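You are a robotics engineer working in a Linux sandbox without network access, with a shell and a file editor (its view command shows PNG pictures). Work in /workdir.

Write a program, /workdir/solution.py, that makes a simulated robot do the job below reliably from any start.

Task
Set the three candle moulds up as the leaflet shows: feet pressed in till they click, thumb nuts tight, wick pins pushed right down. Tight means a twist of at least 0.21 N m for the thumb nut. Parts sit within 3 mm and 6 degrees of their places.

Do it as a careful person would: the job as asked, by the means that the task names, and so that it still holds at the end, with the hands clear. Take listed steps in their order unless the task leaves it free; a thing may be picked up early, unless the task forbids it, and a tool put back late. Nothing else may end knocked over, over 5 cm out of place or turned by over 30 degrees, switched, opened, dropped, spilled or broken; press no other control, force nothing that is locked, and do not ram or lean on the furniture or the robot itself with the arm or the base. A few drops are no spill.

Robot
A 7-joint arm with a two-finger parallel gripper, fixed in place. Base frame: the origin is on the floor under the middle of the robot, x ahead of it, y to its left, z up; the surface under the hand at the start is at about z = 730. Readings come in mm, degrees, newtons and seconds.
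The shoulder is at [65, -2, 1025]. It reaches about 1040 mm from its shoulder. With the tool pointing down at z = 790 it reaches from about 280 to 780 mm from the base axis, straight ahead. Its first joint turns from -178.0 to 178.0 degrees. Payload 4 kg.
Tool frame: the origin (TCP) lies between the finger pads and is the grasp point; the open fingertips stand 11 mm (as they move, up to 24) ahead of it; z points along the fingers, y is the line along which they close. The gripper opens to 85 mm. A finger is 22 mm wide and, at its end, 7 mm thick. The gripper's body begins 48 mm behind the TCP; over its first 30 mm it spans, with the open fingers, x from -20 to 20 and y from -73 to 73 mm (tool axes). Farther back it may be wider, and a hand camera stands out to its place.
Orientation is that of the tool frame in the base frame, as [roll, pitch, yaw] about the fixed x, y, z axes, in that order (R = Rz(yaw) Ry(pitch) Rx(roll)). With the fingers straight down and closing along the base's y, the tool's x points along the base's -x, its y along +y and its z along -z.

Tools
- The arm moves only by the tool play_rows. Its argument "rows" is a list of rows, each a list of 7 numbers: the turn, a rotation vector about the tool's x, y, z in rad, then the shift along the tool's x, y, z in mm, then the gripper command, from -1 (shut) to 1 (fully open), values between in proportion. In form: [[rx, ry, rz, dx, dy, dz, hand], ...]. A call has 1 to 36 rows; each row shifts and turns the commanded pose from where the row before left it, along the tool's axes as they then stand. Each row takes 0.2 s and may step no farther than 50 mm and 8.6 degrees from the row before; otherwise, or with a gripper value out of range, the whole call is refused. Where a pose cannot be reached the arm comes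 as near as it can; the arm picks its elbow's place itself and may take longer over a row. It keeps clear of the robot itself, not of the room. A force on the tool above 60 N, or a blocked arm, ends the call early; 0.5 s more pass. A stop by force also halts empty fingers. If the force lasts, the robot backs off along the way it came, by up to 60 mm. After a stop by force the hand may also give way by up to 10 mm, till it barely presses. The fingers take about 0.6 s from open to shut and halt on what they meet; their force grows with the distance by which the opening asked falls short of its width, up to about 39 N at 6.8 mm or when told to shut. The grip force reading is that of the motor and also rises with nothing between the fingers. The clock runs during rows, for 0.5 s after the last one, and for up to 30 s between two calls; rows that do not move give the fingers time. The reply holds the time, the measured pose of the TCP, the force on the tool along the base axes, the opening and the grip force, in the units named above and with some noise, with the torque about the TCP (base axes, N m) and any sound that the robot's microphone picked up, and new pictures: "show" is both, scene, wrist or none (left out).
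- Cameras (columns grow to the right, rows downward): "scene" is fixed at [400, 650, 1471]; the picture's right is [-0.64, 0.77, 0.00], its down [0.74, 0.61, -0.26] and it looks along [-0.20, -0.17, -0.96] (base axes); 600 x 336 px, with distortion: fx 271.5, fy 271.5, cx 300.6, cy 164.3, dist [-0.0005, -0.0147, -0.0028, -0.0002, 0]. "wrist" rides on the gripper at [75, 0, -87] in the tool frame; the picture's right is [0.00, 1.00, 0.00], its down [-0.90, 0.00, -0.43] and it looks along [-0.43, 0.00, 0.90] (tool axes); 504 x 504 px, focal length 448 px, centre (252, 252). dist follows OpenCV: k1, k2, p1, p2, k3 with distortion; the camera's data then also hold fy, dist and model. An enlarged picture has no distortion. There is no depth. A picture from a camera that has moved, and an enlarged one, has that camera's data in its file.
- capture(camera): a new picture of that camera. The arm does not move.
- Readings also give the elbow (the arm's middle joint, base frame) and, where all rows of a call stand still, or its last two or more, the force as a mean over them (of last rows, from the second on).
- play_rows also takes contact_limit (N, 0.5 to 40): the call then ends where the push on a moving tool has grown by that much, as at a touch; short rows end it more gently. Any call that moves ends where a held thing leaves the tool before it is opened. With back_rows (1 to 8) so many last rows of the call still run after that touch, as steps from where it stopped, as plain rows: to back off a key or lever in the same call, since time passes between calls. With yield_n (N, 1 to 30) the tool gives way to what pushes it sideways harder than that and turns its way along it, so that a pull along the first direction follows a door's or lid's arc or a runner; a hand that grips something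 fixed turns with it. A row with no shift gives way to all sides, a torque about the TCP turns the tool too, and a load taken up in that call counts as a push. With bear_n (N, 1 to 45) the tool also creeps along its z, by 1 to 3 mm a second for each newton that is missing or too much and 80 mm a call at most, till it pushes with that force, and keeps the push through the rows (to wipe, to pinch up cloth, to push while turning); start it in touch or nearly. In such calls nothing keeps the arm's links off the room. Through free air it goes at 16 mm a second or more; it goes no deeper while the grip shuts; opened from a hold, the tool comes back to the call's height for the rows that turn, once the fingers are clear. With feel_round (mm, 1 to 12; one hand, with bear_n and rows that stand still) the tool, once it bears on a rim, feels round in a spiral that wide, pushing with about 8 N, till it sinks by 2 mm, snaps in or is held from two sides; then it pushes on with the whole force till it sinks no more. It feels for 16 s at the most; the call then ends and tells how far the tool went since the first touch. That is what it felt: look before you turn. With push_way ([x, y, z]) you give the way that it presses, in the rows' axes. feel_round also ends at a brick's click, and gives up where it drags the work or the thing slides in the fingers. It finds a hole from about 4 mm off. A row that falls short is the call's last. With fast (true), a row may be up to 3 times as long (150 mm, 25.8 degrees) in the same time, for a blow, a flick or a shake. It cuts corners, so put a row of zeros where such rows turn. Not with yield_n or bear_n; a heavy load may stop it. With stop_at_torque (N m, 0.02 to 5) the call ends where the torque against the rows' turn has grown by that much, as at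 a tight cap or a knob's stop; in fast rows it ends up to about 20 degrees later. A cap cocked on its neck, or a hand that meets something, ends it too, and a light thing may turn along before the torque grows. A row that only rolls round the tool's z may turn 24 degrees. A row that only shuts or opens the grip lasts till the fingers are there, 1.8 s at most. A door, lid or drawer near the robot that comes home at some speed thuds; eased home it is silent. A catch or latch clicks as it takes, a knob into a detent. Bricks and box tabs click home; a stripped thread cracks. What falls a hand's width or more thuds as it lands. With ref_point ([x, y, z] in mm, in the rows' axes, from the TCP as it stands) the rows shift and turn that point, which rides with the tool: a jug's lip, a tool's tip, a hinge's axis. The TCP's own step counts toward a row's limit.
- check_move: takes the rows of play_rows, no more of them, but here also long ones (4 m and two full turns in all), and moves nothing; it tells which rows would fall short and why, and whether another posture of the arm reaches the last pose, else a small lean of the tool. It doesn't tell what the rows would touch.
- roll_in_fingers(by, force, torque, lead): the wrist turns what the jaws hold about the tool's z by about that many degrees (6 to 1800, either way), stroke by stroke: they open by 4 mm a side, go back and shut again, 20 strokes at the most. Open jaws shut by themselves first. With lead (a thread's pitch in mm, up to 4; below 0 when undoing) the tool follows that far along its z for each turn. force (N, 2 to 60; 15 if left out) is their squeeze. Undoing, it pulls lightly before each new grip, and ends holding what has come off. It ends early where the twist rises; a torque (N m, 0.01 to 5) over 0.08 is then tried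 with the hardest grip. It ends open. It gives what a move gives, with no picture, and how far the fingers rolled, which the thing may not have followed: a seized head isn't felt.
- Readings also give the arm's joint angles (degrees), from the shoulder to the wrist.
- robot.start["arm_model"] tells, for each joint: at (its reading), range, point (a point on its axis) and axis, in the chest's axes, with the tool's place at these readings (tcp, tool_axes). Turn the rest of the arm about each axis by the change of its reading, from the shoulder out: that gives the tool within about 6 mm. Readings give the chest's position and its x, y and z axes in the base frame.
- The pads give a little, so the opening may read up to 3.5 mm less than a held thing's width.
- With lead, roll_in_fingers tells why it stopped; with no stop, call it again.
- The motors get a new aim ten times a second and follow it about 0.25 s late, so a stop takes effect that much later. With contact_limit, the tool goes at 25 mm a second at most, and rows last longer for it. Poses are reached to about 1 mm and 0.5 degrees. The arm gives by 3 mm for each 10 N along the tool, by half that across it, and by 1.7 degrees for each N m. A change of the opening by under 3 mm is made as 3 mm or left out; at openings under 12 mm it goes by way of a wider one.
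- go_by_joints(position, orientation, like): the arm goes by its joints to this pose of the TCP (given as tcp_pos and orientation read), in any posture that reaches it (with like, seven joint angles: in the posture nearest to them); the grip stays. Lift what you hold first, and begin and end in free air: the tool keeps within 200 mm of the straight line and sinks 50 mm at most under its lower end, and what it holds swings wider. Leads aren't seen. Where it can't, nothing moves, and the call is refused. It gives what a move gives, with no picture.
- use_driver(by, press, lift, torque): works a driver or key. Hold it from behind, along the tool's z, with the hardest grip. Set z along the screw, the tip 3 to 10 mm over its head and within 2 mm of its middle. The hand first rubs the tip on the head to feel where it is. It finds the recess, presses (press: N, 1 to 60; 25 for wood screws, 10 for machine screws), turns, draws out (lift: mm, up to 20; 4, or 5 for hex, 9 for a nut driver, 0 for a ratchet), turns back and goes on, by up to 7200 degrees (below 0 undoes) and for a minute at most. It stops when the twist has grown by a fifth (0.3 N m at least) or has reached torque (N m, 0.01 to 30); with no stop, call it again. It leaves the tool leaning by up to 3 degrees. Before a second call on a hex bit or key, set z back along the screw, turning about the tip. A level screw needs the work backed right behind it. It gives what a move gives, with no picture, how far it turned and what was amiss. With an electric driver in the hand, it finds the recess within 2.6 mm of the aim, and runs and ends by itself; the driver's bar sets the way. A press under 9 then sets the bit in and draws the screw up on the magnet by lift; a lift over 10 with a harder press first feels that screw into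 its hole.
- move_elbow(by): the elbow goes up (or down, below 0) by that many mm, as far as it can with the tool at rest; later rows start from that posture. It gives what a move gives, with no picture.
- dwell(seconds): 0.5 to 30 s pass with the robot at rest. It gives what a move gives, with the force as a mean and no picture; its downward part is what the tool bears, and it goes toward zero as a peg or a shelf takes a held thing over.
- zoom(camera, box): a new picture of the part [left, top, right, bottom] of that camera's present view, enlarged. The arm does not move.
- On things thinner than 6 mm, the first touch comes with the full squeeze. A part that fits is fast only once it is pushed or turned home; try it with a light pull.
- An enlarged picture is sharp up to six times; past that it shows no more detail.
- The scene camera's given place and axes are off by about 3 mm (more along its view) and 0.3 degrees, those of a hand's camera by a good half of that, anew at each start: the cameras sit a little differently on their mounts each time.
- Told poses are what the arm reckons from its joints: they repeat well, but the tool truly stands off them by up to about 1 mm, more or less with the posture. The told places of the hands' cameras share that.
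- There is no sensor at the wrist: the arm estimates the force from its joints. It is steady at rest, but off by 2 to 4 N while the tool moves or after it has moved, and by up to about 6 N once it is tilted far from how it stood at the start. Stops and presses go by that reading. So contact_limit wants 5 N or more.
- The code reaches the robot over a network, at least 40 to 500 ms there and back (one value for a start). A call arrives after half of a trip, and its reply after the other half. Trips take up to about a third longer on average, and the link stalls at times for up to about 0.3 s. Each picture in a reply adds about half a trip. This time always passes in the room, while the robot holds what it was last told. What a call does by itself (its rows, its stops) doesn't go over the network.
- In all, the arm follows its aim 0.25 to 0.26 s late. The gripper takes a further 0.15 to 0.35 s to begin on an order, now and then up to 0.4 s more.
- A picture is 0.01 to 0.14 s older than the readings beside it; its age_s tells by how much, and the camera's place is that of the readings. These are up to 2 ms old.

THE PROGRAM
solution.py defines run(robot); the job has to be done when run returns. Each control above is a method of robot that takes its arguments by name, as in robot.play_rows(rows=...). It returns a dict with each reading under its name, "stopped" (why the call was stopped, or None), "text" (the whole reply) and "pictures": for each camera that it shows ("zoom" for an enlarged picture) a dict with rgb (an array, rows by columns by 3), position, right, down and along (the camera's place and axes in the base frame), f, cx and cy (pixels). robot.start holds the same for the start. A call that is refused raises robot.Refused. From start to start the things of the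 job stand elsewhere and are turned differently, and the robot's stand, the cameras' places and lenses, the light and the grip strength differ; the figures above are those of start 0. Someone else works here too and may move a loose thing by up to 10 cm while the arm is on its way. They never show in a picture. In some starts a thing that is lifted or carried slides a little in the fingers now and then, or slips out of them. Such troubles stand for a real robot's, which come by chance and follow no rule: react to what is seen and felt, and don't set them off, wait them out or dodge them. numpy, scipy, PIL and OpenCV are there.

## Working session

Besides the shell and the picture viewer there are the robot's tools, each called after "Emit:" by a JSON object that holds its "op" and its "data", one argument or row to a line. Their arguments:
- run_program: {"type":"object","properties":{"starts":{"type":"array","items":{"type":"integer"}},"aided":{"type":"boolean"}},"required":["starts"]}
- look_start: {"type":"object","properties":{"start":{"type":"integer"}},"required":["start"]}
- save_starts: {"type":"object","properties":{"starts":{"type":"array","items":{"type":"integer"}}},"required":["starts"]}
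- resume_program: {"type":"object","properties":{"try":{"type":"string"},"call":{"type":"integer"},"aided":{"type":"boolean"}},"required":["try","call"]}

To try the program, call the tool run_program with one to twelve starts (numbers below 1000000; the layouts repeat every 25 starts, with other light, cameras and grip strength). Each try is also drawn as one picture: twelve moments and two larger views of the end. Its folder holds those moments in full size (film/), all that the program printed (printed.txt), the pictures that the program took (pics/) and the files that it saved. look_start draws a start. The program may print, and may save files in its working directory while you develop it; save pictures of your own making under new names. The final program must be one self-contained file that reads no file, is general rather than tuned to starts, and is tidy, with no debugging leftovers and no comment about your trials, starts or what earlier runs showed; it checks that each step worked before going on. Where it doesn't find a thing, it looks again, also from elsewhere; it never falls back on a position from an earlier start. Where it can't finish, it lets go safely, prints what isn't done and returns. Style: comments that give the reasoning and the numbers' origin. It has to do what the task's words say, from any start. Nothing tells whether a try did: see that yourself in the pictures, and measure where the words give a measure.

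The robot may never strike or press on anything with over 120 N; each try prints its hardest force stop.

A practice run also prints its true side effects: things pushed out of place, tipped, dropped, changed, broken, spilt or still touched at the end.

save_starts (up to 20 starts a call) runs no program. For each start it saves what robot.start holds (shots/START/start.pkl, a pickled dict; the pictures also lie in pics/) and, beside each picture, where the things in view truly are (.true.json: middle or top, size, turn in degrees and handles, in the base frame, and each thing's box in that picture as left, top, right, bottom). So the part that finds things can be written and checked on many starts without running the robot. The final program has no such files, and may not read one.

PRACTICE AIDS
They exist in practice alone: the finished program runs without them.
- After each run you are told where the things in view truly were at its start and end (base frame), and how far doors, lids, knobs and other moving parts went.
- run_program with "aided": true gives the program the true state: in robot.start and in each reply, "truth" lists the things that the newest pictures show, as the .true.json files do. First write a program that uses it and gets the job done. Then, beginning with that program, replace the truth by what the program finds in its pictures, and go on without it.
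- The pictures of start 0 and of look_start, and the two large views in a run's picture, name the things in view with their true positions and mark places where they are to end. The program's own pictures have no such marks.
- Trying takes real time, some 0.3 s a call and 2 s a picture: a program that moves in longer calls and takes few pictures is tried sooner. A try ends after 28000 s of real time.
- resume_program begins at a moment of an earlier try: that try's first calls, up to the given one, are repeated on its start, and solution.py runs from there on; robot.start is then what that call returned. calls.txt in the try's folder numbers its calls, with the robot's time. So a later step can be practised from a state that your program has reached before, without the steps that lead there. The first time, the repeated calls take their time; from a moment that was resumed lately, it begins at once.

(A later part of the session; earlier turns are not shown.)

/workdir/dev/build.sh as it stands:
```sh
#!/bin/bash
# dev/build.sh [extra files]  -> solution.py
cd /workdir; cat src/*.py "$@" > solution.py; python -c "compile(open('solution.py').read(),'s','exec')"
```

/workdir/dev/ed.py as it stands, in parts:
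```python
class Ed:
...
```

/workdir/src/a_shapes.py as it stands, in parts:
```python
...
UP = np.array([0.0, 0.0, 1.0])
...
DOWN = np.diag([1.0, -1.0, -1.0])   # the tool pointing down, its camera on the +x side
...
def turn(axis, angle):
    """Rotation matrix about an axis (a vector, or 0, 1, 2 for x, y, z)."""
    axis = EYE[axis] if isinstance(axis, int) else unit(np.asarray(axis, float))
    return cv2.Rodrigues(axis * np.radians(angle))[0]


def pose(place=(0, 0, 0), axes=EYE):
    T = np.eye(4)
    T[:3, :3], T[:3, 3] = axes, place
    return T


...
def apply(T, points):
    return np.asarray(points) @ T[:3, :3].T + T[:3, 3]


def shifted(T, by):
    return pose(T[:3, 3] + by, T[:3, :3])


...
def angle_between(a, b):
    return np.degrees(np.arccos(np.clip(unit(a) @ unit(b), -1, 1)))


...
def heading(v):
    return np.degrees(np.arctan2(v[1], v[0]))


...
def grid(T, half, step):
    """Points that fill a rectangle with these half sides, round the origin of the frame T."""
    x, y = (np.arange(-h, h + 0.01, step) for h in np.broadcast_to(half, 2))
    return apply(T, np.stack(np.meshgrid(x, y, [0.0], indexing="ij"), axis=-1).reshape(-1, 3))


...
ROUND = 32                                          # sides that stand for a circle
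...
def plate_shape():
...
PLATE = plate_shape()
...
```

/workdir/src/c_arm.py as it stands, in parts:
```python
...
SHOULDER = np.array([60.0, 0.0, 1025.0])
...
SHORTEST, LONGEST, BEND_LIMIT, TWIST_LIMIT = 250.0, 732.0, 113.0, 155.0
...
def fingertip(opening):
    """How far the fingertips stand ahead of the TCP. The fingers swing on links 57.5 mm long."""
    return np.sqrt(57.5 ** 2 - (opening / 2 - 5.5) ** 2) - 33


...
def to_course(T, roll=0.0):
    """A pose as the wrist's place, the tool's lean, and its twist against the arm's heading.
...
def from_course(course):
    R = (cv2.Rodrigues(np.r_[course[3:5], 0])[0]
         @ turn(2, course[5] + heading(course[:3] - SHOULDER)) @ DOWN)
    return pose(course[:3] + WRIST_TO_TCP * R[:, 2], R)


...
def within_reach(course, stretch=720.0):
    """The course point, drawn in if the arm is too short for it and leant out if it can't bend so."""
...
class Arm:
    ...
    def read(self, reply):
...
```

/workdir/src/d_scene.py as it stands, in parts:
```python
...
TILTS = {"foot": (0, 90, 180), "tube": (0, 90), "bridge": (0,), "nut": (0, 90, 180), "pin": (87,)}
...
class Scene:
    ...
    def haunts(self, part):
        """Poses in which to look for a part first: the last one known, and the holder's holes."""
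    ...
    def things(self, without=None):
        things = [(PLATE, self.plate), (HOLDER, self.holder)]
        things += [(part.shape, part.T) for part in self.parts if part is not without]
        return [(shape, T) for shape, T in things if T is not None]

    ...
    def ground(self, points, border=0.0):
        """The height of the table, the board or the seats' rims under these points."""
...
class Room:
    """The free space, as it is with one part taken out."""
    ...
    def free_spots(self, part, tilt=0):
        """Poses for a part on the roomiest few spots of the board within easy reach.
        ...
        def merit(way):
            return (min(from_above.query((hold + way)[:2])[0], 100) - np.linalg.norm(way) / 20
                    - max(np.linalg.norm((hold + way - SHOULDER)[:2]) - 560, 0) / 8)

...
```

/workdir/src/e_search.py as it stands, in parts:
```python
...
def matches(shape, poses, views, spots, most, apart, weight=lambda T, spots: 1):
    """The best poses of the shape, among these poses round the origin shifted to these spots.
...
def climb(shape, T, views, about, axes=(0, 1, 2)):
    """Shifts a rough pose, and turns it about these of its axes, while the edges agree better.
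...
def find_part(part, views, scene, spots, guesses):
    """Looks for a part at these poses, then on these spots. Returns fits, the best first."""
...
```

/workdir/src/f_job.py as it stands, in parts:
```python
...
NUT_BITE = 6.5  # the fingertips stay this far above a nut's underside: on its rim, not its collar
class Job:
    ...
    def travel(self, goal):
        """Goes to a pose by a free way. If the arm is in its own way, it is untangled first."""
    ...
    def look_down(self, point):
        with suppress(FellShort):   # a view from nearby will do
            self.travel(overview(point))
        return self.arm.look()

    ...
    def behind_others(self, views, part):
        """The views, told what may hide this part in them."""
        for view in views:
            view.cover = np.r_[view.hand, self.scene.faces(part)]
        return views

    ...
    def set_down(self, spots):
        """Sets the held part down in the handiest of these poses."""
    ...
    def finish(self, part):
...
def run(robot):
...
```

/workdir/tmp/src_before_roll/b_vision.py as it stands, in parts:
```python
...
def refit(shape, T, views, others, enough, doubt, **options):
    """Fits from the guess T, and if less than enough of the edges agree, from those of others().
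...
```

```bash
cd /workdir && cat > tmp/e1.py <<'E'
import sys;sys.path.insert(0,'/workdir/dev')
from ed import Ed
with Ed('src/b_vision.py') as r:
    r("""The edges' direction as (cos, sin) of its double angle, spread over 2 mm at this point.""","""The edges' direction as (cos, sin) of twice its angle, spread over 2 mm at this point.""")
    r("Red and blue against green, as logarithms. Unlike brightness, exposure leaves it alone.","Red and blue against green, as logarithms. The exposure doesn't change this.")
    r("""    offsets = steps[best + 2] + 0.5 * (before - after) / np.minimum(before - 2 * here + after, -1e-6)
    return np.where(merit[rows, best] > 0, offsets, np.nan)""","""    between = 0.5 * (before - after) / np.minimum(before - 2 * here + after, -1e-6)
    return np.where(merit[rows, best] > 0, steps[best + 2] + between, np.nan)""")
with Ed('src/c_arm.py') as r:
    r("The course point, drawn in if the arm is too short for it and leant out if it can't bend so.","The course point, drawn in if the arm is too short and leant out if it can't bend so far.")
    r("""    along = turn(np.cross(along, forearm), max(angle_between(along, forearm) - BEND_LIMIT, 0)) @ along
""","""    excess = max(angle_between(along, forearm) - BEND_LIMIT, 0)
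    along = turn(np.cross(along, forearm), excess) @ along
""")
    r("The tool's pose from which the camera looks down on a point, 430 mm away and above all things.","The tool's pose from which the camera looks down on a point, 430 mm off and above all else.")
    r("Draws the open hand back. The robot may take that for the loss of a part, and stop once.","Draws the open hand back. The robot may take that for a lost part, and stop once.")
    r("""                if self.read(self.robot.go_by_joints(position=T[:3, 3].tolist(), like=joints.tolist(),
                                                     orientation=angles.tolist())):
                    return""","""                reply = self.robot.go_by_joints(position=T[:3, 3].tolist(),
                                                orientation=angles.tolist(), like=joints.tolist())
                if self.read(reply):
                    return""")
    r("""    def read(self, reply):
""","""    def read(self, reply):
        \"\"\"Takes in a reply's readings. Returns why the call was stopped, if it was.\"\"\"
""")
with Ed('src/d_scene.py') as r:
    r("# What a plan costs at best (see Room.cost): the fingertips always come close to what a part goes on.","# What a plan costs at best (see Room.cost), as the fingertips come close to what a part goes on.")
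    r("""        self.turns = [pose(axes=turn(2, angle)) for angle in np.arange(0, 360, 360 / min(sides, 16))]""","""        self.turns = [pose(axes=turn(2, yaw)) for yaw in np.arange(0, 360, 360 / min(sides, 16))]""")
    r("The part turned by R and touching the level z = 0, with the place to hold it over the origin.","The part turned by R and touching the level z = 0, with its hold over the origin.")
    r("""                    range(0, 360, 90), (0, -25, 25), range(-24, 25, 8), range(-16, 17, 8), (0, -8, 8)):
""","""                    range(0, 360, 90), (0, -25, 25), range(-24, 25, 8), range(-16, 17, 8),
                    (0, -8, 8)):
""")
with Ed('src/e_search.py') as r:
    r("A fit alone may take the inner edge of a thin rim for the outer one; this is too coarse for that.","A fit alone may take a thin rim's inner edge for the outer one; this is too coarse for that.")
    r("Looks for the plate or the board on these spots. Returns the best fit's merit, and its pose.","Looks for the plate or the board on these spots. Returns the best fit's merit and pose.")
    r("""        T, = matches(PLATE, [pose(axes=plate[:3, :3])], [view], grid(plate, 14, 2), 1, 20) or [plate]
        T = climb(PLATE, T, [view], (0, 0, 0), axes=[2])""","""        found = matches(PLATE, [pose(axes=plate[:3, :3])], [view], grid(plate, 14, 2), 1, 20)
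        T = climb(PLATE, found[0] if found else plate, [view], (0, 0, 0), axes=[2])""")
    r("""        taken = any(np.linalg.norm(apply(T, shape.middle) - twin) < part.width / 2 for twin in twins)
""","""        middle = apply(T, shape.middle)
        taken = any(np.linalg.norm(middle - twin) < part.width / 2 for twin in twins)
""")
    r("""        for shape, T in sorted(scene.things(), key=lambda thing: apply(thing[1], thing[0].middle)[2]):
""","""        for shape, T in lowest_first:
""")
    r("""    empty = points[:, 2] < scene.ground(points, 4) + 4
""","""    empty = points[:, 2] < scene.ground(points, 4) + 4
    lowest_first = sorted(scene.things(), key=lambda thing: apply(thing[1], thing[0].middle)[2])
""")
with Ed('src/f_job.py') as r:
    r("""        return [self.look_down(apply(self.scene.plate, [x, y, 0])) for x, y in path[::1 - 2 * again]]
""","""        return [self.look_down(apply(self.scene.plate, [x, y, 0]))
                for x, y in (reversed(path) if again else path)]
""")
    r("Finds the plate, the board, every part and the other things, and calibrates the camera.","Finds the plate, the board, every part and other things, and calibrates the camera.")
    r("""            fits = find_part(part, self.behind_others(views, part), scene, spots, scene.haunts(part))
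""","""            views = self.behind_others(views, part)
            fits = find_part(part, views, scene, spots, scene.haunts(part))
""")
    r("""        share, T = refit(part.shape, expected, views, others, 0.9 if thin else 0.8, doubt, axes=axes,
                         about=part.hold)""","""        share, T = refit(part.shape, expected, views, others, 0.9 if thin else 0.8, doubt,
                         axes=axes, about=part.hold)""")
    r("A grasp for the part, and the poses to set it down in first, if that is better or needed.","A grasp for the part, and poses to set it down in first, if that is better or needed.")
    r("""        self.travel(from_course(within_reach(to_course(shifted(spot, rise * UP) @ G), LONGEST - 4)))
""","""        self.travel(from_course(within_reach(to_course(shifted(spot, rise * UP) @ G), LONGEST - 4)))
""")
    r("""            self.set_down(Room(self.scene, part).free_spots(part, TILTS[part.kind][0]) + [self.origin])
""","""            free = Room(self.scene, part).free_spots(part, TILTS[part.kind][0])
            self.set_down(free + [self.origin])
""")
    r("Measures a part on the plate from where the hand is. Returns its height over its place.","Measures a part on the plate from where the hand is. Returns how much too high it is.")
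    r("""        share, T = refit(part.shape, guesses[0], self.behind_others([view], part), lambda: guesses[1:],
                         1, (1, 1, 3, 2, 2, 0.01 if part.sides == ROUND else 8))
""","""        views = self.behind_others([view], part)
        share, T = refit(part.shape, guesses[0], views, lambda: guesses[1:], 1,
                         (1, 1, 3, 2, 2, 0.01 if part.sides == ROUND else 8))
""")
    r("""        twist = heading(nut.T[:3, 3] - SHOULDER)
        goal = pose(nut.T[:3, 3] + (NUT_BITE + fingertip(nut.width) + 20) * UP, turn(2, twist) @ DOWN)
""","""        upright = turn(2, heading(nut.T[:3, 3] - SHOULDER)) @ DOWN
        goal = pose(nut.T[:3, 3] + (NUT_BITE + fingertip(nut.width) + 20) * UP, upright)
""")
    r("# one that can't be got at may be free once the others are gone","# one that can't be got at may be free after the others")
    r("""    def finish(self, part):
""","""    def finish(self, part):
        \"\"\"Takes a part from whatever stage it is at to the end of its step.\"\"\"
""")
    r("""def run(robot):
""","""def run(robot):
    \"\"\"Does the job as far as it can be done, and says what is left.\"\"\"
""")
with Ed('src/a_shapes.py') as r:
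    r("""def plate_shape():
""","""def plate_shape():
    \"\"\"The base plate with its three seats and two posts.\"\"\"
""")
E
python tmp/e1.py; awk 'length>100{print FILENAME":"FNR": "$0}' src/*.py; dev/build.sh; grep -n -i -E "\b(trial|start [0-9]|starts|earlier run|debug|todo|print\()" solution.py; sed -n '/^    def take(/,/^    def hover/p' src/f_job.py | head -5
```

```text
src/f_job.py:269:         """Carries the held part to this height over the handiest of these poses, and returns that."""
1994:                print(f"Trouble: {trouble}.")
2016:            print(f"Trouble: {trouble}.")
2047:        print(f"Trouble: {trouble}.")
2053:    print(f"Not done. Still left: {', '.join(left)}." if left else "The moulds are set up.")
    def take(self, part):
        """Picks a part up. Returns the poses to stand it in, or None if it can go to its place."""
        arm, scene = self.arm, self.scene
        needed = 0.5
        for _ in range(5):
```

```bash
cd /workdir && sed -i 's/Carries the held part to this height over the handiest of these poses, and returns that\./Carries the held part to this height over the handiest of these poses. Returns that./' src/f_job.py && dev/build.sh && cp solution.py tmp/final_candidate_1.py && dev/build.sh dev/hooks.py && echo built
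```

```text
built
```

Emit:
{"op": "run_program", "data": {
  "starts": [250,253,254,256,258,260,262,264,266,267,269,271]
}}

```text
start 250: the program ran to its end; ended at 1419 s after 650 calls; force stops 0; side effects: none; picture: runs/058_start250/film.png
truly, at the start (base frame, mm): square mould tube middle [485.0, 109.0, 779.0], turned -176.0 degrees; wick pin middle [554.0, 380.0, 799.0], turned -90.0 degrees; round mould tube middle [341.0, 170.0, 779.0], turned -133.0 degrees; wick pin middle [554.0, 321.0, 799.0], turned -90.0 degrees; six-sided mould tube middle [396.0, 65.0, 779.0], turned 32.0 degrees; wick pin middle [554.0, 259.0, 799.0], turned -90.0 degrees; wick bridge middle [358.0, 354.0, 746.0], turned -89.0 degrees; square mould foot middle [268.0, 366.0, 753.0], turned 44.0 degrees; round mould foot middle [562.0, 523.0, 753.0], turned 95.0 degrees; six-sided mould foot middle [239.0, 531.0, 751.0], turned -163.0 degrees; thumb nut middle [260.0, 435.0, 747.0], turned -118.0 degrees; thumb nut middle [260.0, 181.0, 747.0], turned 99.0 degrees
truly, at the end (base frame, mm): square mould tube middle [451.0, 395.0, 808.0], turned -89.0 degrees; wick pin middle [451.0, 395.0, 822.0], turned -85.0 degrees; round mould tube middle [450.0, 321.0, 808.0], turned -152.0 degrees; wick pin middle [451.0, 320.0, 822.0], turned 47.0 degrees; six-sided mould tube middle [450.0, 245.0, 808.0], turned 89.0 degrees; wick pin middle [450.0, 244.0, 822.0], turned -16.0 degrees; wick bridge middle [450.0, 320.0, 855.0], turned -90.0 degrees; square mould foot middle [451.0, 395.0, 765.0], turned 0.0 degrees; round mould foot middle [450.0, 320.0, 765.0], turned -176.0 degrees; six-sided mould foot middle [450.0, 245.0, 765.0], turned -91.0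 degrees; thumb nut middle [451.0, 444.0, 870.0], turned -68.0 degrees; thumb nut middle [450.0, 196.0, 870.0], turned 31.0 degrees; mould base plate middle [450.0, 320.0, 809.0], turned -90.0 degrees; candle mould board middle [420.0, 320.0, 754.0], turned -90.0 degrees; candle mould leaflet middle [751.0, 371.0, 863.0], turned -95.0 degrees; candle tin lid middle [680.0, 60.0, 737.0], turned -90.0 degrees
Trouble: the fingers didn't get the thumb nut.
The moulds are set up.

start 253: the program ran to its end; ended at 1323 s after 569 calls; force stops 0; side effects: none; picture: runs/058_start253/film.png
truly, at the start (base frame, mm): square mould tube middle [363.0, 38.0, 779.0], turned 63.0 degrees; wick pin middle [604.0, 380.0, 799.0], turned -90.0 degrees; round mould tube middle [313.0, 158.0, 779.0], turned 29.0 degrees; wick pin middle [604.0, 321.0, 799.0], turned -90.0 degrees; six-sided mould tube middle [533.0, 113.0, 779.0], turned 108.0 degrees; wick pin middle [604.0, 259.0, 799.0], turned -90.0 degrees; wick bridge middle [398.0, 320.0, 746.0], turned -90.0 degrees; square mould foot middle [305.0, 622.0, 751.0], turned 35.0 degrees; round mould foot middle [309.0, 454.0, 753.0], turned 140.0 degrees; six-sided mould foot middle [550.0, 575.0, 753.0], turned -165.0 degrees; thumb nut middle [335.0, 390.0, 747.0], turned -90.0 degrees; thumb nut middle [309.0, 227.0, 747.0], turned -132.0 degrees; leaf cloth middle [634.0, -112.0, 751.0], its own corners [[535.0, -100.0, 740.0], [623.0, -79.0, 731.0], [789.0, -49.0, 740.0], [634.0, -222.0, 732.0]], 28% lying open; candle tin lid middle [730.0, 60.0, 737.0], turned -90.0 degrees; gift candle tin middle [820.0, 60.0, 752.0], turned -90.0 degrees
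truly, at the end (base frame, mm): square mould tube middle [500.0, 395.0, 808.0], turned 90.0 degrees; wick pin middle [500.0, 320.0, 822.0], turned 44.0 degrees; round mould tube middle [500.0, 319.0, 808.0], turned 132.0 degrees; wick pin middle [501.0, 394.0, 822.0], turned -68.0 degrees; six-sided mould tube middle [500.0, 244.0, 808.0], turned -90.0 degrees; wick pin middle [499.0, 245.0, 822.0], turned 67.0 degrees; wick bridge middle [500.0, 320.0, 855.0], turned -90.0 degrees; square mould foot middle [501.0, 395.0, 765.0], turned 0.0 degrees; round mould foot middle [500.0, 320.0, 765.0], turned 163.0 degrees; six-sided mould foot middle [500.0, 245.0, 765.0], turned 90.0 degrees; thumb nut middle [501.0, 444.0, 870.0], turned -45.0 degrees; thumb nut middle [500.0, 196.0, 870.0], turned -130.0 degrees; mould base plate middle [500.0, 320.0, 809.0], turned -90.0 degrees; candle mould board middle [470.0, 320.0, 754.0], turned -90.0 degrees; candle mould leaflet middle [796.0, 356.0, 863.0], turned -79.0 degrees; candle tin lid middle [730.0, 60.0, 737.0], turned -90.0 degrees
The moulds are set up.

start 254: the program ran to its end; ended at 1364 s after 572 calls; force stops 0; side effects: none; picture: runs/058_start254/film.png
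truly, at the start (base frame, mm): square mould tube middle [602.0, 177.0, 777.0], turned -138.0 degrees; wick pin middle [554.0, 480.0, 799.0], turned -90.0 degrees; round mould tube middle [318.0, 160.0, 779.0], turned 14.0 degrees; wick pin middle [554.0, 421.0, 799.0], turned -90.0 degrees; six-sided mould tube middle [263.0, 280.0, 779.0], turned -61.0 degrees; wick pin middle [554.0, 359.0, 799.0], turned -90.0 degrees; wick bridge middle [348.0, 420.0, 746.0], turned -90.0 degrees; square mould foot middle [474.0, 622.0, 753.0], turned 53.0 degrees; round mould foot middle [565.0, 688.0, 753.0], turned 7.0 degrees; six-sided mould foot middle [342.0, 640.0, 753.0], turned 149.0 degrees; thumb nut middle [253.0, 517.0, 747.0], turned 70.0 degrees; thumb nut middle [253.0, 350.0, 747.0], turned 130.0 degrees; leaf cloth middle [584.0, -12.0, 751.0], its own corners [[485.0, 0.0, 740.0], [573.0, 21.0, 731.0], [739.0, 51.0, 740.0], [584.0, -122.0, 732.0]], 28% lying open; candle tin lid middle [680.0, 160.0, 737.0], turned -90.0 degrees; gift candle tin middle [770.0, 160.0, 752.0], turned -90.0 degrees; mould base plate middle [450.0, 420.0, 809.0], turned -90.0 degrees
truly, at the end (base frame, mm): square mould tube middle [451.0, 495.0, 808.0], turned 0.0 degrees; wick pin middle [450.0, 419.0, 822.0], turned 111.0 degrees; round mould tube middle [450.0, 420.0, 808.0], turned 101.0 degrees; wick pin middle [451.0, 495.0, 822.0], turned -89.0 degrees; six-sided mould tube middle [450.0, 344.0, 808.0], turned 30.0 degrees; wick pin middle [449.0, 345.0, 822.0], turned 45.0 degrees; wick bridge middle [450.0, 419.0, 855.0], turned -90.0 degrees; square mould foot middle [451.0, 495.0, 765.0], turned -180.0 degrees; round mould foot middle [451.0, 420.0, 765.0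], turned 53.0 degrees; six-sided mould foot middle [450.0, 345.0, 765.0], turned -90.0 degrees; thumb nut middle [451.0, 544.0, 870.0], turned 142.0 degrees; thumb nut middle [450.0, 296.0, 870.0], turned 157.0 degrees; mould base plate middle [451.0, 420.0, 809.0], turned -90.0 degrees; candle mould board middle [420.0, 420.0, 754.0], turned -90.0 degrees; candle mould leaflet middle [759.0, 488.0, 863.0], turned -86.0 degrees; candle tin lid middle [680.0, 160.0, 737.0], turned -90.0 degrees
The moulds are set up.

start 256: the program ran to its end; ended at 1273 s after 593 calls; force stops 0; side effects: none; picture: runs/058_start256/film.png
truly, at the start (base frame, mm): square mould tube middle [458.0, 220.0, 779.0], turned -82.0 degrees; wick pin middle [554.0, 480.0, 799.0], turned -90.0 degrees; round mould tube middle [275.0, 257.0, 779.0], turned -83.0 degrees; wick pin middle [554.0, 421.0, 799.0], turned -90.0 degrees; six-sided mould tube middle [387.0, 191.0, 779.0], turned 176.0 degrees; wick pin middle [554.0, 359.0, 799.0], turned -90.0 degrees; wick bridge middle [348.0, 420.0, 746.0], turned -90.0 degrees; square mould foot middle [427.0, 606.0, 753.0], turned 83.0 degrees; round mould foot middle [566.0, 655.0, 753.0], turned 28.0 degrees; six-sided mould foot middle [293.0, 723.0, 750.0], turned -104.0 degrees; thumb nut middle [302.0, 564.0, 747.0], turned 151.0 degrees; thumb nut middle [240.0, 356.0, 740.0], turned 119.0 degrees; leaf cloth middle [584.0, -12.0, 751.0], its own corners [[485.0, 0.0, 740.0], [573.0, 21.0, 731.0], [739.0, 51.0, 740.0], [584.0, -122.0, 732.0]], 28% lying open; candle tin lid middle [680.0, 160.0, 737.0], turned -90.0 degrees; mould base plate middle [450.0, 420.0, 809.0], turned -90.0 degrees; candle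 mould board middle [420.0, 420.0, 754.0], turned -90.0 degrees
truly, at the end (base frame, mm): square mould tube middle [451.0, 495.0, 808.0], turned -90.0 degrees; wick pin middle [451.0, 420.0, 822.0], turned 119.0 degrees; round mould tube middle [451.0, 420.0, 808.0], turned 8.0 degrees; wick pin middle [451.0, 495.0, 822.0], turned -86.0 degrees; six-sided mould tube middle [451.0, 345.0, 808.0], turned -90.0 degrees; wick pin middle [451.0, 345.0, 822.0], turned -84.0 degrees; wick bridge middle [451.0, 419.0, 855.0], turned -90.0 degrees; square mould foot middle [451.0, 495.0, 765.0], turned -180.0 degrees; round mould foot middle [451.0, 420.0, 765.0], turned 49.0 degrees; six-sided mould foot middle [450.0, 345.0, 765.0], turned 90.0 degrees; thumb nut middle [450.0, 296.0, 870.0], turned 167.0 degrees; thumb nut middle [451.0, 544.0, 870.0], turned -38.0 degrees; mould base plate middle [451.0, 420.0, 809.0], turned -90.0 degrees; candle mould board middle [420.0, 420.0, 754.0], turned -90.0 degrees; candle mould leaflet middle [724.0, 504.0, 863.0], turned -92.0 degrees; candle tin lid middle [680.0, 160.0, 737.0], turned -90.0 degrees
The moulds are set up.

start 258: the program ran to its end; ended at 1317 s after 674 calls; force stops 0; side effects: none; picture: runs/058_start258/film.png
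truly, at the start (base frame, mm): square mould tube middle [622.0, 143.0, 779.0], turned 145.0 degrees; wick pin middle [604.0, 430.0, 799.0], turned -90.0 degrees; round mould tube middle [392.0, 170.0, 779.0], turned -46.0 degrees; wick pin middle [604.0, 371.0, 799.0], turned -90.0 degrees; six-sided mould tube middle [360.0, 91.0, 779.0], turned -86.0 degrees; wick pin middle [604.0, 309.0, 799.0], turned -90.0 degrees; wick bridge middle [398.0, 370.0, 746.0], turned -90.0 degrees; square mould foot middle [505.0, 631.0, 753.0], turned -68.0 degrees; round mould foot middle [580.0, 595.0, 753.0], turned -90.0 degrees; six-sided mould foot middle [294.0, 646.0, 752.0], turned -72.0 degrees; thumb nut middle [291.0, 502.0, 740.0], turned -149.0 degrees; thumb nut middle [305.0, 258.0, 747.0], turned 20.0 degrees
truly, at the end (base frame, mm): square mould tube middle [501.0, 445.0, 808.0], turned 180.0 degrees; wick pin middle [501.0, 369.0, 822.0], turned 145.0 degrees; round mould tube middle [500.0, 370.0, 808.0], turned -8.0 degrees; wick pin middle [500.0, 445.0, 822.0], turned -69.0 degrees; six-sided mould tube middle [501.0, 295.0, 808.0], turned -90.0 degrees; wick pin middle [500.0, 295.0, 822.0], turned 0.0 degrees; wick bridge middle [501.0, 369.0, 855.0], turned -90.0 degrees; square mould foot middle [501.0, 445.0, 765.0], turned 0.0 degrees; round mould foot middle [500.0, 370.0, 765.0], turned -180.0 degrees; six-sided mould foot middle [500.0, 295.0, 765.0], turned -150.0 degrees; thumb nut middle [501.0, 494.0, 870.0], turned -99.0 degrees; thumb nut middle [500.0, 246.0, 870.0], turned 17.0 degrees; mould base plate middle [500.0, 370.0, 809.0], turned -90.0 degrees; candle mould board middle [470.0, 370.0, 754.0], turned -90.0 degrees; candle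 mould leaflet middle [808.0, 424.0, 863.0], turned -84.0 degrees; candle tin lid middle [730.0, 110.0, 737.0], turned -90.0 degrees
Trouble: the round foot slipped out.
Trouble: the round foot slipped out.
Trouble: the six-sided foot slipped out.
Trouble: the six-sided tube slipped out.
The moulds are set up.

start 260: the program ran to its end; ended at 1957 s after 966 calls; force stops 0; side effects: none; picture: runs/058_start260/film.png
truly, at the start (base frame, mm): square mould tube middle [660.0, 156.0, 779.0], turned 160.0 degrees; wick pin middle [654.0, 430.0, 799.0], turned -90.0 degrees; round mould tube middle [403.0, 183.0, 779.0], turned -102.0 degrees; wick pin middle [654.0, 371.0, 799.0], turned -90.0 degrees; six-sided mould tube middle [538.0, 123.0, 779.0], turned 139.0 degrees; wick pin middle [654.0, 309.0, 799.0], turned -90.0 degrees; wick bridge middle [448.0, 370.0, 746.0], turned -90.0 degrees; square mould foot middle [504.0, 630.0, 753.0], turned -33.0 degrees; round mould foot middle [617.0, 577.0, 753.0], turned -139.0 degrees; six-sided mould foot middle [376.0, 569.0, 753.0], turned 57.0 degrees; thumb nut middle [381.0, 411.0, 747.0], turned 139.0 degrees; thumb nut middle [353.0, 238.0, 747.0], turned -84.0 degrees; leaf cloth middle [684.0, -62.0, 751.0], its own corners [[585.0, -51.0, 740.0], [673.0, -29.0, 731.0], [839.0, 1.0, 740.0], [684.0, -172.0, 732.0]], 28% lying open
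truly, at the end (base frame, mm): square mould tube middle [550.0, 445.0, 808.0], turned -180.0 degrees; wick pin middle [551.0, 370.0, 822.0], turned -64.0 degrees; round mould tube middle [551.0, 370.0, 808.0], turned -11.0 degrees; wick pin middle [550.0, 445.0, 822.0], turned -91.0 degrees; six-sided mould tube middle [550.0, 295.0, 808.0], turned -150.0 degrees; wick pin middle [551.0, 295.0, 822.0], turned -90.0 degrees; wick bridge middle [550.0, 370.0, 855.0], turned 90.0 degrees; square mould foot middle [550.0, 445.0, 765.0], turned 0.0 degrees; round mould foot middle [550.0, 370.0, 765.0], turned -91.0 degrees; six-sided mould foot middle [550.0, 295.0, 765.0], turned -30.0 degrees; thumb nut middle [551.0, 494.0, 870.0], turned 46.0 degrees; thumb nut middle [550.0, 246.0, 870.0], turned -146.0 degrees; mould base plate middle [550.0, 370.0, 809.0], turned -90.0 degrees; candle mould board middle [520.0, 370.0, 754.0], turned -90.0 degrees; candle mould leaflet middle [865.0, 422.0, 863.0], turned -102.0 degrees; candle tin lid middle [780.0, 110.0, 737.0], turned -90.0 degrees
Trouble: the square foot slipped out.
Trouble: the bridge slipped out.
Trouble: the thumb nut slipped out.
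Trouble: the thumb nut doesn't sit in its place.
Trouble: the thumb nut doesn't sit in its place.
Trouble: the thumb nut doesn't sit in its place.
Trouble: the thumb nut can't be made out.
Trouble: the thumb nut doesn't sit in its place.
Trouble: the thumb nut can't be made out.
Trouble: the thumb nut doesn't sit in its place.
Trouble: the thumb nut doesn't sit in its place.
Trouble: the wick pin doesn't show in the fingers.
Trouble: the wick pin doesn't show in the fingers.
The moulds are set up.

start 262: the program ran to its end; ended at 1358 s after 599 calls; force stops 0; side effects: none; picture: runs/058_start262/film.png
truly, at the start (base frame, mm): square mould tube middle [533.0, 154.0, 779.0], turned 37.0 degrees; wick pin middle [554.0, 480.0, 799.0], turned -90.0 degrees; round mould tube middle [289.0, 434.0, 779.0], turned -176.0 degrees; wick pin middle [554.0, 421.0, 799.0], turned -90.0 degrees; six-sided mould tube middle [326.0, 231.0, 779.0], turned 129.0 degrees; wick pin middle [554.0, 359.0, 799.0], turned -90.0 degrees; wick bridge middle [352.0, 438.0, 746.0], turned 85.0 degrees; square mould foot middle [451.0, 667.0, 753.0], turned -13.0 degrees; round mould foot middle [560.0, 650.0, 753.0], turned -15.0 degrees; six-sided mould foot middle [273.0, 641.0, 753.0], turned -62.0 degrees; thumb nut middle [296.0, 520.0, 747.0], turned 151.0 degrees; thumb nut middle [252.0, 332.0, 747.0], turned 75.0 degrees; mould base plate middle [450.0, 420.0, 809.0], turned -90.0 degrees; candle mould board middle [420.0, 420.0, 754.0], turned -90.0 degrees; candle tin lid middle [680.0, 160.0, 737.0], turned -90.0 degrees; leaf cloth middle [584.0, -12.0, 751.0], its own corners [[485.0, 0.0, 740.0], [573.0, 21.0, 731.0], [739.0, 51.0, 740.0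], [584.0, -122.0, 732.0]], 28% lying open
truly, at the end (base frame, mm): square mould tube middle [450.0, 495.0, 808.0], turned -180.0 degrees; wick pin middle [450.0, 420.0, 822.0], turned -153.0 degrees; round mould tube middle [450.0, 420.0, 808.0], turned -87.0 degrees; wick pin middle [450.0, 495.0, 822.0], turned -85.0 degrees; six-sided mould tube middle [450.0, 345.0, 808.0], turned -150.0 degrees; wick pin middle [450.0, 344.0, 822.0], turned -90.0 degrees; wick bridge middle [450.0, 419.0, 855.0], turned 90.0 degrees; square mould foot middle [451.0, 495.0, 765.0], turned 0.0 degrees; round mould foot middle [450.0, 420.0, 765.0], turned 120.0 degrees; six-sided mould foot middle [450.0, 345.0, 765.0], turned -150.0 degrees; thumb nut middle [450.0, 296.0, 870.0], turned -180.0 degrees; thumb nut middle [451.0, 544.0, 870.0], turned 103.0 degrees; mould base plate middle [450.0, 420.0, 809.0], turned -90.0 degrees; candle mould board middle [420.0, 420.0, 754.0], turned -90.0 degrees; candle mould leaflet middle [758.0, 436.0, 863.0], turned -81.0 degrees; candle tin lid middle [680.0, 160.0, 737.0], turned -90.0 degrees
Trouble: the square tube slipped out.
Trouble: the fingers didn't get the thumb nut.
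The moulds are set up.

start 264: the program ran to its end; ended at 1205 s after 590 calls; force stops 0; side effects: none; picture: runs/058_start264/film.png
truly, at the start (base frame, mm): square mould tube middle [585.0, 133.0, 779.0], turned -151.0 degrees; wick pin middle [554.0, 430.0, 799.0], turned -90.0 degrees; round mould tube middle [494.0, 113.0, 779.0], turned -116.0 degrees; wick pin middle [554.0, 371.0, 799.0], turned -90.0 degrees; six-sided mould tube middle [351.0, 62.0, 776.0], turned 81.0 degrees; wick pin middle [554.0, 309.0, 799.0], turned -90.0 degrees; wick bridge middle [348.0, 370.0, 746.0], turned -90.0 degrees; square mould foot middle [420.0, 595.0, 753.0], turned -90.0 degrees; round mould foot middle [499.0, 629.0, 753.0], turned 76.0 degrees; six-sided mould foot middle [331.0, 563.0, 753.0], turned 127.0 degrees; thumb nut middle [266.0, 477.0, 747.0], turned 18.0 degrees; thumb nut middle [241.0, 307.0, 741.0], turned -116.0 degrees; mould base plate middle [450.0, 370.0, 809.0], turned -90.0 degrees; candle mould board middle [420.0, 370.0, 754.0], turned -90.0 degrees
truly, at the end (base frame, mm): square mould tube middle [451.0, 445.0, 808.0], turned -90.0 degrees; wick pin middle [450.0, 370.0, 822.0], turned 71.0 degrees; round mould tube middle [451.0, 370.0, 808.0], turned -17.0 degrees; wick pin middle [450.0, 445.0, 822.0], turned -86.0 degrees; six-sided mould tube middle [450.0, 295.0, 808.0], turned 90.0 degrees; wick pin middle [451.0, 294.0, 822.0], turned -68.0 degrees; wick bridge middle [450.0, 369.0, 855.0], turned -90.0 degrees; square mould foot middle [451.0, 445.0, 765.0], turned -1.0 degrees; round mould foot middle [451.0, 370.0, 765.0], turned 123.0 degrees; six-sided mould foot middle [450.0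, 295.0, 765.0], turned 89.0 degrees; thumb nut middle [451.0, 494.0, 870.0], turned 53.0 degrees; thumb nut middle [450.0, 246.0, 870.0], turned -98.0 degrees; mould base plate middle [451.0, 370.0, 809.0], turned -90.0 degrees; candle mould board middle [420.0, 370.0, 754.0], turned -90.0 degrees; candle mould leaflet middle [762.0, 448.0, 863.0], turned -85.0 degrees; candle tin lid middle [680.0, 110.0, 737.0], turned -90.0 degrees
The moulds are set up.

start 266: the program ran to its end; ended at 1278 s after 555 calls; force stops 0; side effects: none; picture: runs/058_start266/film.png
truly, at the start (base frame, mm): square mould tube middle [703.0, -34.0, 777.0], turned -42.0 degrees; wick pin middle [654.0, 280.0, 799.0], turned -90.0 degrees; round mould tube middle [444.0, -61.0, 779.0], turned 44.0 degrees; wick pin middle [654.0, 221.0, 799.0], turned -90.0 degrees; six-sided mould tube middle [481.0, 25.0, 779.0], turned -17.0 degrees; wick pin middle [654.0, 159.0, 799.0], turned -90.0 degrees; wick bridge middle [448.0, 220.0, 746.0], turned -90.0 degrees; square mould foot middle [503.0, 448.0, 753.0], turned -110.0 degrees; round mould foot middle [665.0, 457.0, 753.0], turned 64.0 degrees; six-sided mould foot middle [374.0, 485.0, 753.0], turned 32.0 degrees; thumb nut middle [389.0, 360.0, 747.0], turned 94.0 degrees; thumb nut middle [342.0, 135.0, 742.0], turned -43.0 degrees; mould base plate middle [550.0, 220.0, 809.0], turned -90.0 degrees; candle mould board middle [520.0, 220.0, 754.0], turned -90.0 degrees
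truly, at the end (base frame, mm): square mould tube middle [551.0, 295.0, 808.0], turned 90.0 degrees; wick pin middle [551.0, 294.0, 822.0], turned -90.0 degrees; round mould tube middle [550.0, 219.0, 808.0], turned 87.0 degrees; wick pin middle [551.0, 220.0, 822.0], turned -68.0 degrees; six-sided mould tube middle [550.0, 144.0, 808.0], turned -30.0 degrees; wick pin middle [551.0, 144.0, 822.0], turned -81.0 degrees; wick bridge middle [551.0, 219.0, 855.0], turned -90.0 degrees; square mould foot middle [551.0, 295.0, 765.0], turned -90.0 degrees; round mould foot middle [550.0, 220.0, 765.0], turned 120.0 degrees; six-sided mould foot middle [550.0, 145.0, 765.0], turned 30.0 degrees; thumb nut middle [551.0, 344.0, 870.0], turned 174.0 degrees; thumb nut middle [550.0, 96.0, 870.0], turned -41.0 degrees; mould base plate middle [550.0, 220.0, 809.0], turned -90.0 degrees; candle mould board middle [520.0, 220.0, 754.0], turned -90.0 degrees; candle mould leaflet middle [855.0, 236.0, 863.0], turned -96.0 degrees; candle tin lid middle [780.0, -40.0, 737.0], turned -90.0 degrees
The moulds are set up.

start 267: the program ran to its end; ended at 1233 s after 593 calls; force stops 0; side effects: none; picture: runs/058_start267/film.png
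truly, at the start (base frame, mm): square mould tube middle [696.0, -108.0, 779.0], turned -81.0 degrees; wick pin middle [704.0, 130.0, 799.0], turned -90.0 degrees; round mould tube middle [472.0, -129.0, 779.0], turned -57.0 degrees; wick pin middle [704.0, 71.0, 799.0], turned -90.0 degrees; six-sided mould tube middle [778.0, -184.0, 763.0], turned 101.0 degrees; wick pin middle [704.0, 9.0, 799.0], turned -90.0 degrees; wick bridge middle [498.0, 70.0, 746.0], turned -90.0 degrees; square mould foot middle [551.0, 251.0, 753.0], turned 171.0 degrees; round mould foot middle [415.0, 262.0, 753.0], turned 35.0 degrees; six-sided mould foot middle [457.0, 346.0, 753.0], turned 82.0 degrees; thumb nut middle [422.0, 144.0, 747.0], turned -74.0 degrees; thumb nut middle [421.0, -2.0, 747.0], turned 28.0 degrees; leaf cloth middle [734.0, -362.0, 751.0], its own corners [[635.0, -350.0, 740.0], [723.0, -329.0, 731.0], [889.0, -299.0, 740.0], [734.0, -472.0, 732.0]], 28% lying open
truly, at the end (base frame, mm): square mould tube middle [601.0, 145.0, 808.0], turned 0.0 degrees; wick pin middle [601.0, 145.0, 822.0], turned -89.0 degrees; round mould tube middle [600.0, 70.0, 808.0], turned -148.0 degrees; wick pin middle [600.0, -4.0, 822.0], turned -45.0 degrees; six-sided mould tube middle [600.0, -4.0, 808.0], turned -150.0 degrees; wick pin middle [601.0, 70.0, 822.0], turned -46.0 degrees; wick bridge middle [601.0, 71.0, 855.0], turned -90.0 degrees; square mould foot middle [601.0, 145.0, 765.0], turned -90.0 degrees; round mould foot middle [600.0, 70.0, 765.0], turned -33.0 degrees; six-sided mould foot middle [600.0, -5.0, 765.0], turned -30.0 degrees; thumb nut middle [601.0, 194.0, 870.0], turned -47.0 degrees; thumb nut middle [600.0, -54.0, 870.0],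 turned -122.0 degrees; mould base plate middle [600.0, 70.0, 809.0], turned -90.0 degrees; candle mould board middle [570.0, 70.0, 754.0], turned -90.0 degrees; candle mould leaflet middle [891.0, 96.0, 863.0], turned -93.0 degrees; candle tin lid middle [830.0, -190.0, 737.0], turned -90.0 degrees
Trouble: the round foot slipped out.
Trouble: the round foot slipped out.
The moulds are set up.

start 269: the program ran to its end; ended at 1275 s after 558 calls; force stops 0; side effects: none; picture: runs/058_start269/film.png
truly, at the start (base frame, mm): square mould tube middle [587.0, 103.0, 779.0], turned 106.0 degrees; wick pin middle [554.0, 430.0, 799.0], turned -90.0 degrees; round mould tube middle [276.0, 227.0, 779.0], turned 80.0 degrees; wick pin middle [554.0, 371.0, 799.0], turned -90.0 degrees; six-sided mould tube middle [346.0, 176.0, 779.0], turned 92.0 degrees; wick pin middle [554.0, 309.0, 799.0], turned -90.0 degrees; wick bridge middle [348.0, 370.0, 746.0], turned -90.0 degrees; square mould foot middle [448.0, 638.0, 753.0], turned 162.0 degrees; round mould foot middle [399.0, 565.0, 753.0], turned -170.0 degrees; six-sided mould foot middle [338.0, 651.0, 753.0], turned -2.0 degrees; thumb nut middle [285.0, 574.0, 747.0], turned 52.0 degrees; thumb nut middle [306.0, 325.0, 747.0], turned 168.0 degrees; mould base plate middle [450.0, 370.0, 809.0], turned -90.0 degrees; candle mould board middle [420.0, 370.0, 754.0], turned -90.0 degrees; leaf cloth middle [584.0, -62.0, 751.0], its own corners [[485.0, -50.0, 740.0], [573.0, -29.0, 731.0], [739.0, 1.0, 740.0], [584.0, -172.0, 732.0]], 28% lying open; candle tin lid middle [680.0, 110.0, 737.0], turned -90.0 degrees
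truly, at the end (base frame, mm): square mould tube middle [450.0, 445.0, 808.0], turned -180.0 degrees; wick pin middle [451.0, 370.0, 822.0], turned 69.0 degrees; round mould tube middle [450.0, 370.0, 808.0], turned 53.0 degrees; wick pin middle [451.0, 445.0, 822.0], turned -85.0 degrees; six-sided mould tube middle [450.0, 295.0, 808.0], turned 90.0 degrees; wick pin middle [450.0, 295.0, 822.0], turned 90.0 degrees; wick bridge middle [451.0, 370.0, 855.0], turned -90.0 degrees; square mould foot middle [450.0, 445.0, 765.0], turned -90.0 degrees; round mould foot middle [450.0, 370.0, 765.0], turned -175.0 degrees; six-sided mould foot middle [450.0, 295.0, 765.0], turned -90.0 degrees; thumb nut middle [449.0, 246.0, 870.0], turned 91.0 degrees; thumb nut middle [451.0, 494.0, 870.0], turned 170.0 degrees; mould base plate middle [450.0, 370.0, 809.0], turned -90.0 degrees; candle mould board middle [420.0, 370.0, 754.0], turned -90.0 degrees; candle mould leaflet middle [706.0, 435.0, 863.0], turned -91.0 degrees; candle tin lid middle [680.0, 110.0, 737.0], turned -90.0 degrees
The moulds are set up.

start 271: the program ran to its end; ended at 1521 s after 609 calls; force stops 0; side effects: none; picture: runs/058_start271/film.png
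truly, at the start (base frame, mm): square mould tube middle [485.0, 154.0, 779.0], turned 172.0 degrees; wick pin middle [604.0, 430.0, 799.0], turned -90.0 degrees; round mould tube middle [341.0, 358.0, 779.0], turned -109.0 degrees; wick pin middle [604.0, 371.0, 799.0], turned -90.0 degrees; six-sided mould tube middle [405.0, 24.0, 753.0], turned 177.0 degrees; wick pin middle [604.0, 309.0, 799.0], turned -90.0 degrees; wick bridge middle [398.0, 370.0, 746.0], turned -90.0 degrees; square mould foot middle [492.0, 669.0, 751.0], turned -57.0 degrees; round mould foot middle [622.0, 577.0, 753.0], turned -8.0 degrees; six-sided mould foot middle [318.0, 545.0, 753.0], turned -134.0 degrees; thumb nut middle [332.0, 422.0, 747.0], turned 33.0 degrees; thumb nut middle [319.0, 288.0, 747.0], turned -96.0 degrees
truly, at the end (base frame, mm): square mould tube middle [500.0, 445.0, 808.0], turned 180.0 degrees; wick pin middle [500.0, 295.0, 822.0], turned -140.0 degrees; round mould tube middle [500.0, 370.0, 808.0], turned -22.0 degrees; wick pin middle [500.0, 445.0, 822.0], turned -88.0 degrees; six-sided mould tube middle [500.0, 295.0, 808.0], turned -150.0 degrees; wick pin middle [500.0, 369.0, 822.0], turned -86.0 degrees; wick bridge middle [500.0, 369.0, 855.0], turned -90.0 degrees; square mould foot middle [500.0, 445.0, 765.0], turned 0.0 degrees; round mould foot middle [500.0, 370.0, 765.0], turned 40.0 degrees; six-sided mould foot middle [500.0, 295.0, 765.0], turned -29.0 degrees; thumb nut middle [500.0, 246.0, 870.0], turned 52.0 degrees; thumb nut middle [500.0, 494.0, 870.0], turned -66.0 degrees; mould base plate middle [500.0, 370.0, 809.0], turned -90.0 degrees; candle mould board middle [470.0, 370.0, 754.0], turned -90.0 degrees; candle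 mould leaflet middle [800.0, 429.0, 863.0], turned -93.0 degrees; candle tin lid middle [730.0, 110.0, 737.0], turned -90.0 degrees
Trouble: the round foot slipped out.
The moulds are set up.
```

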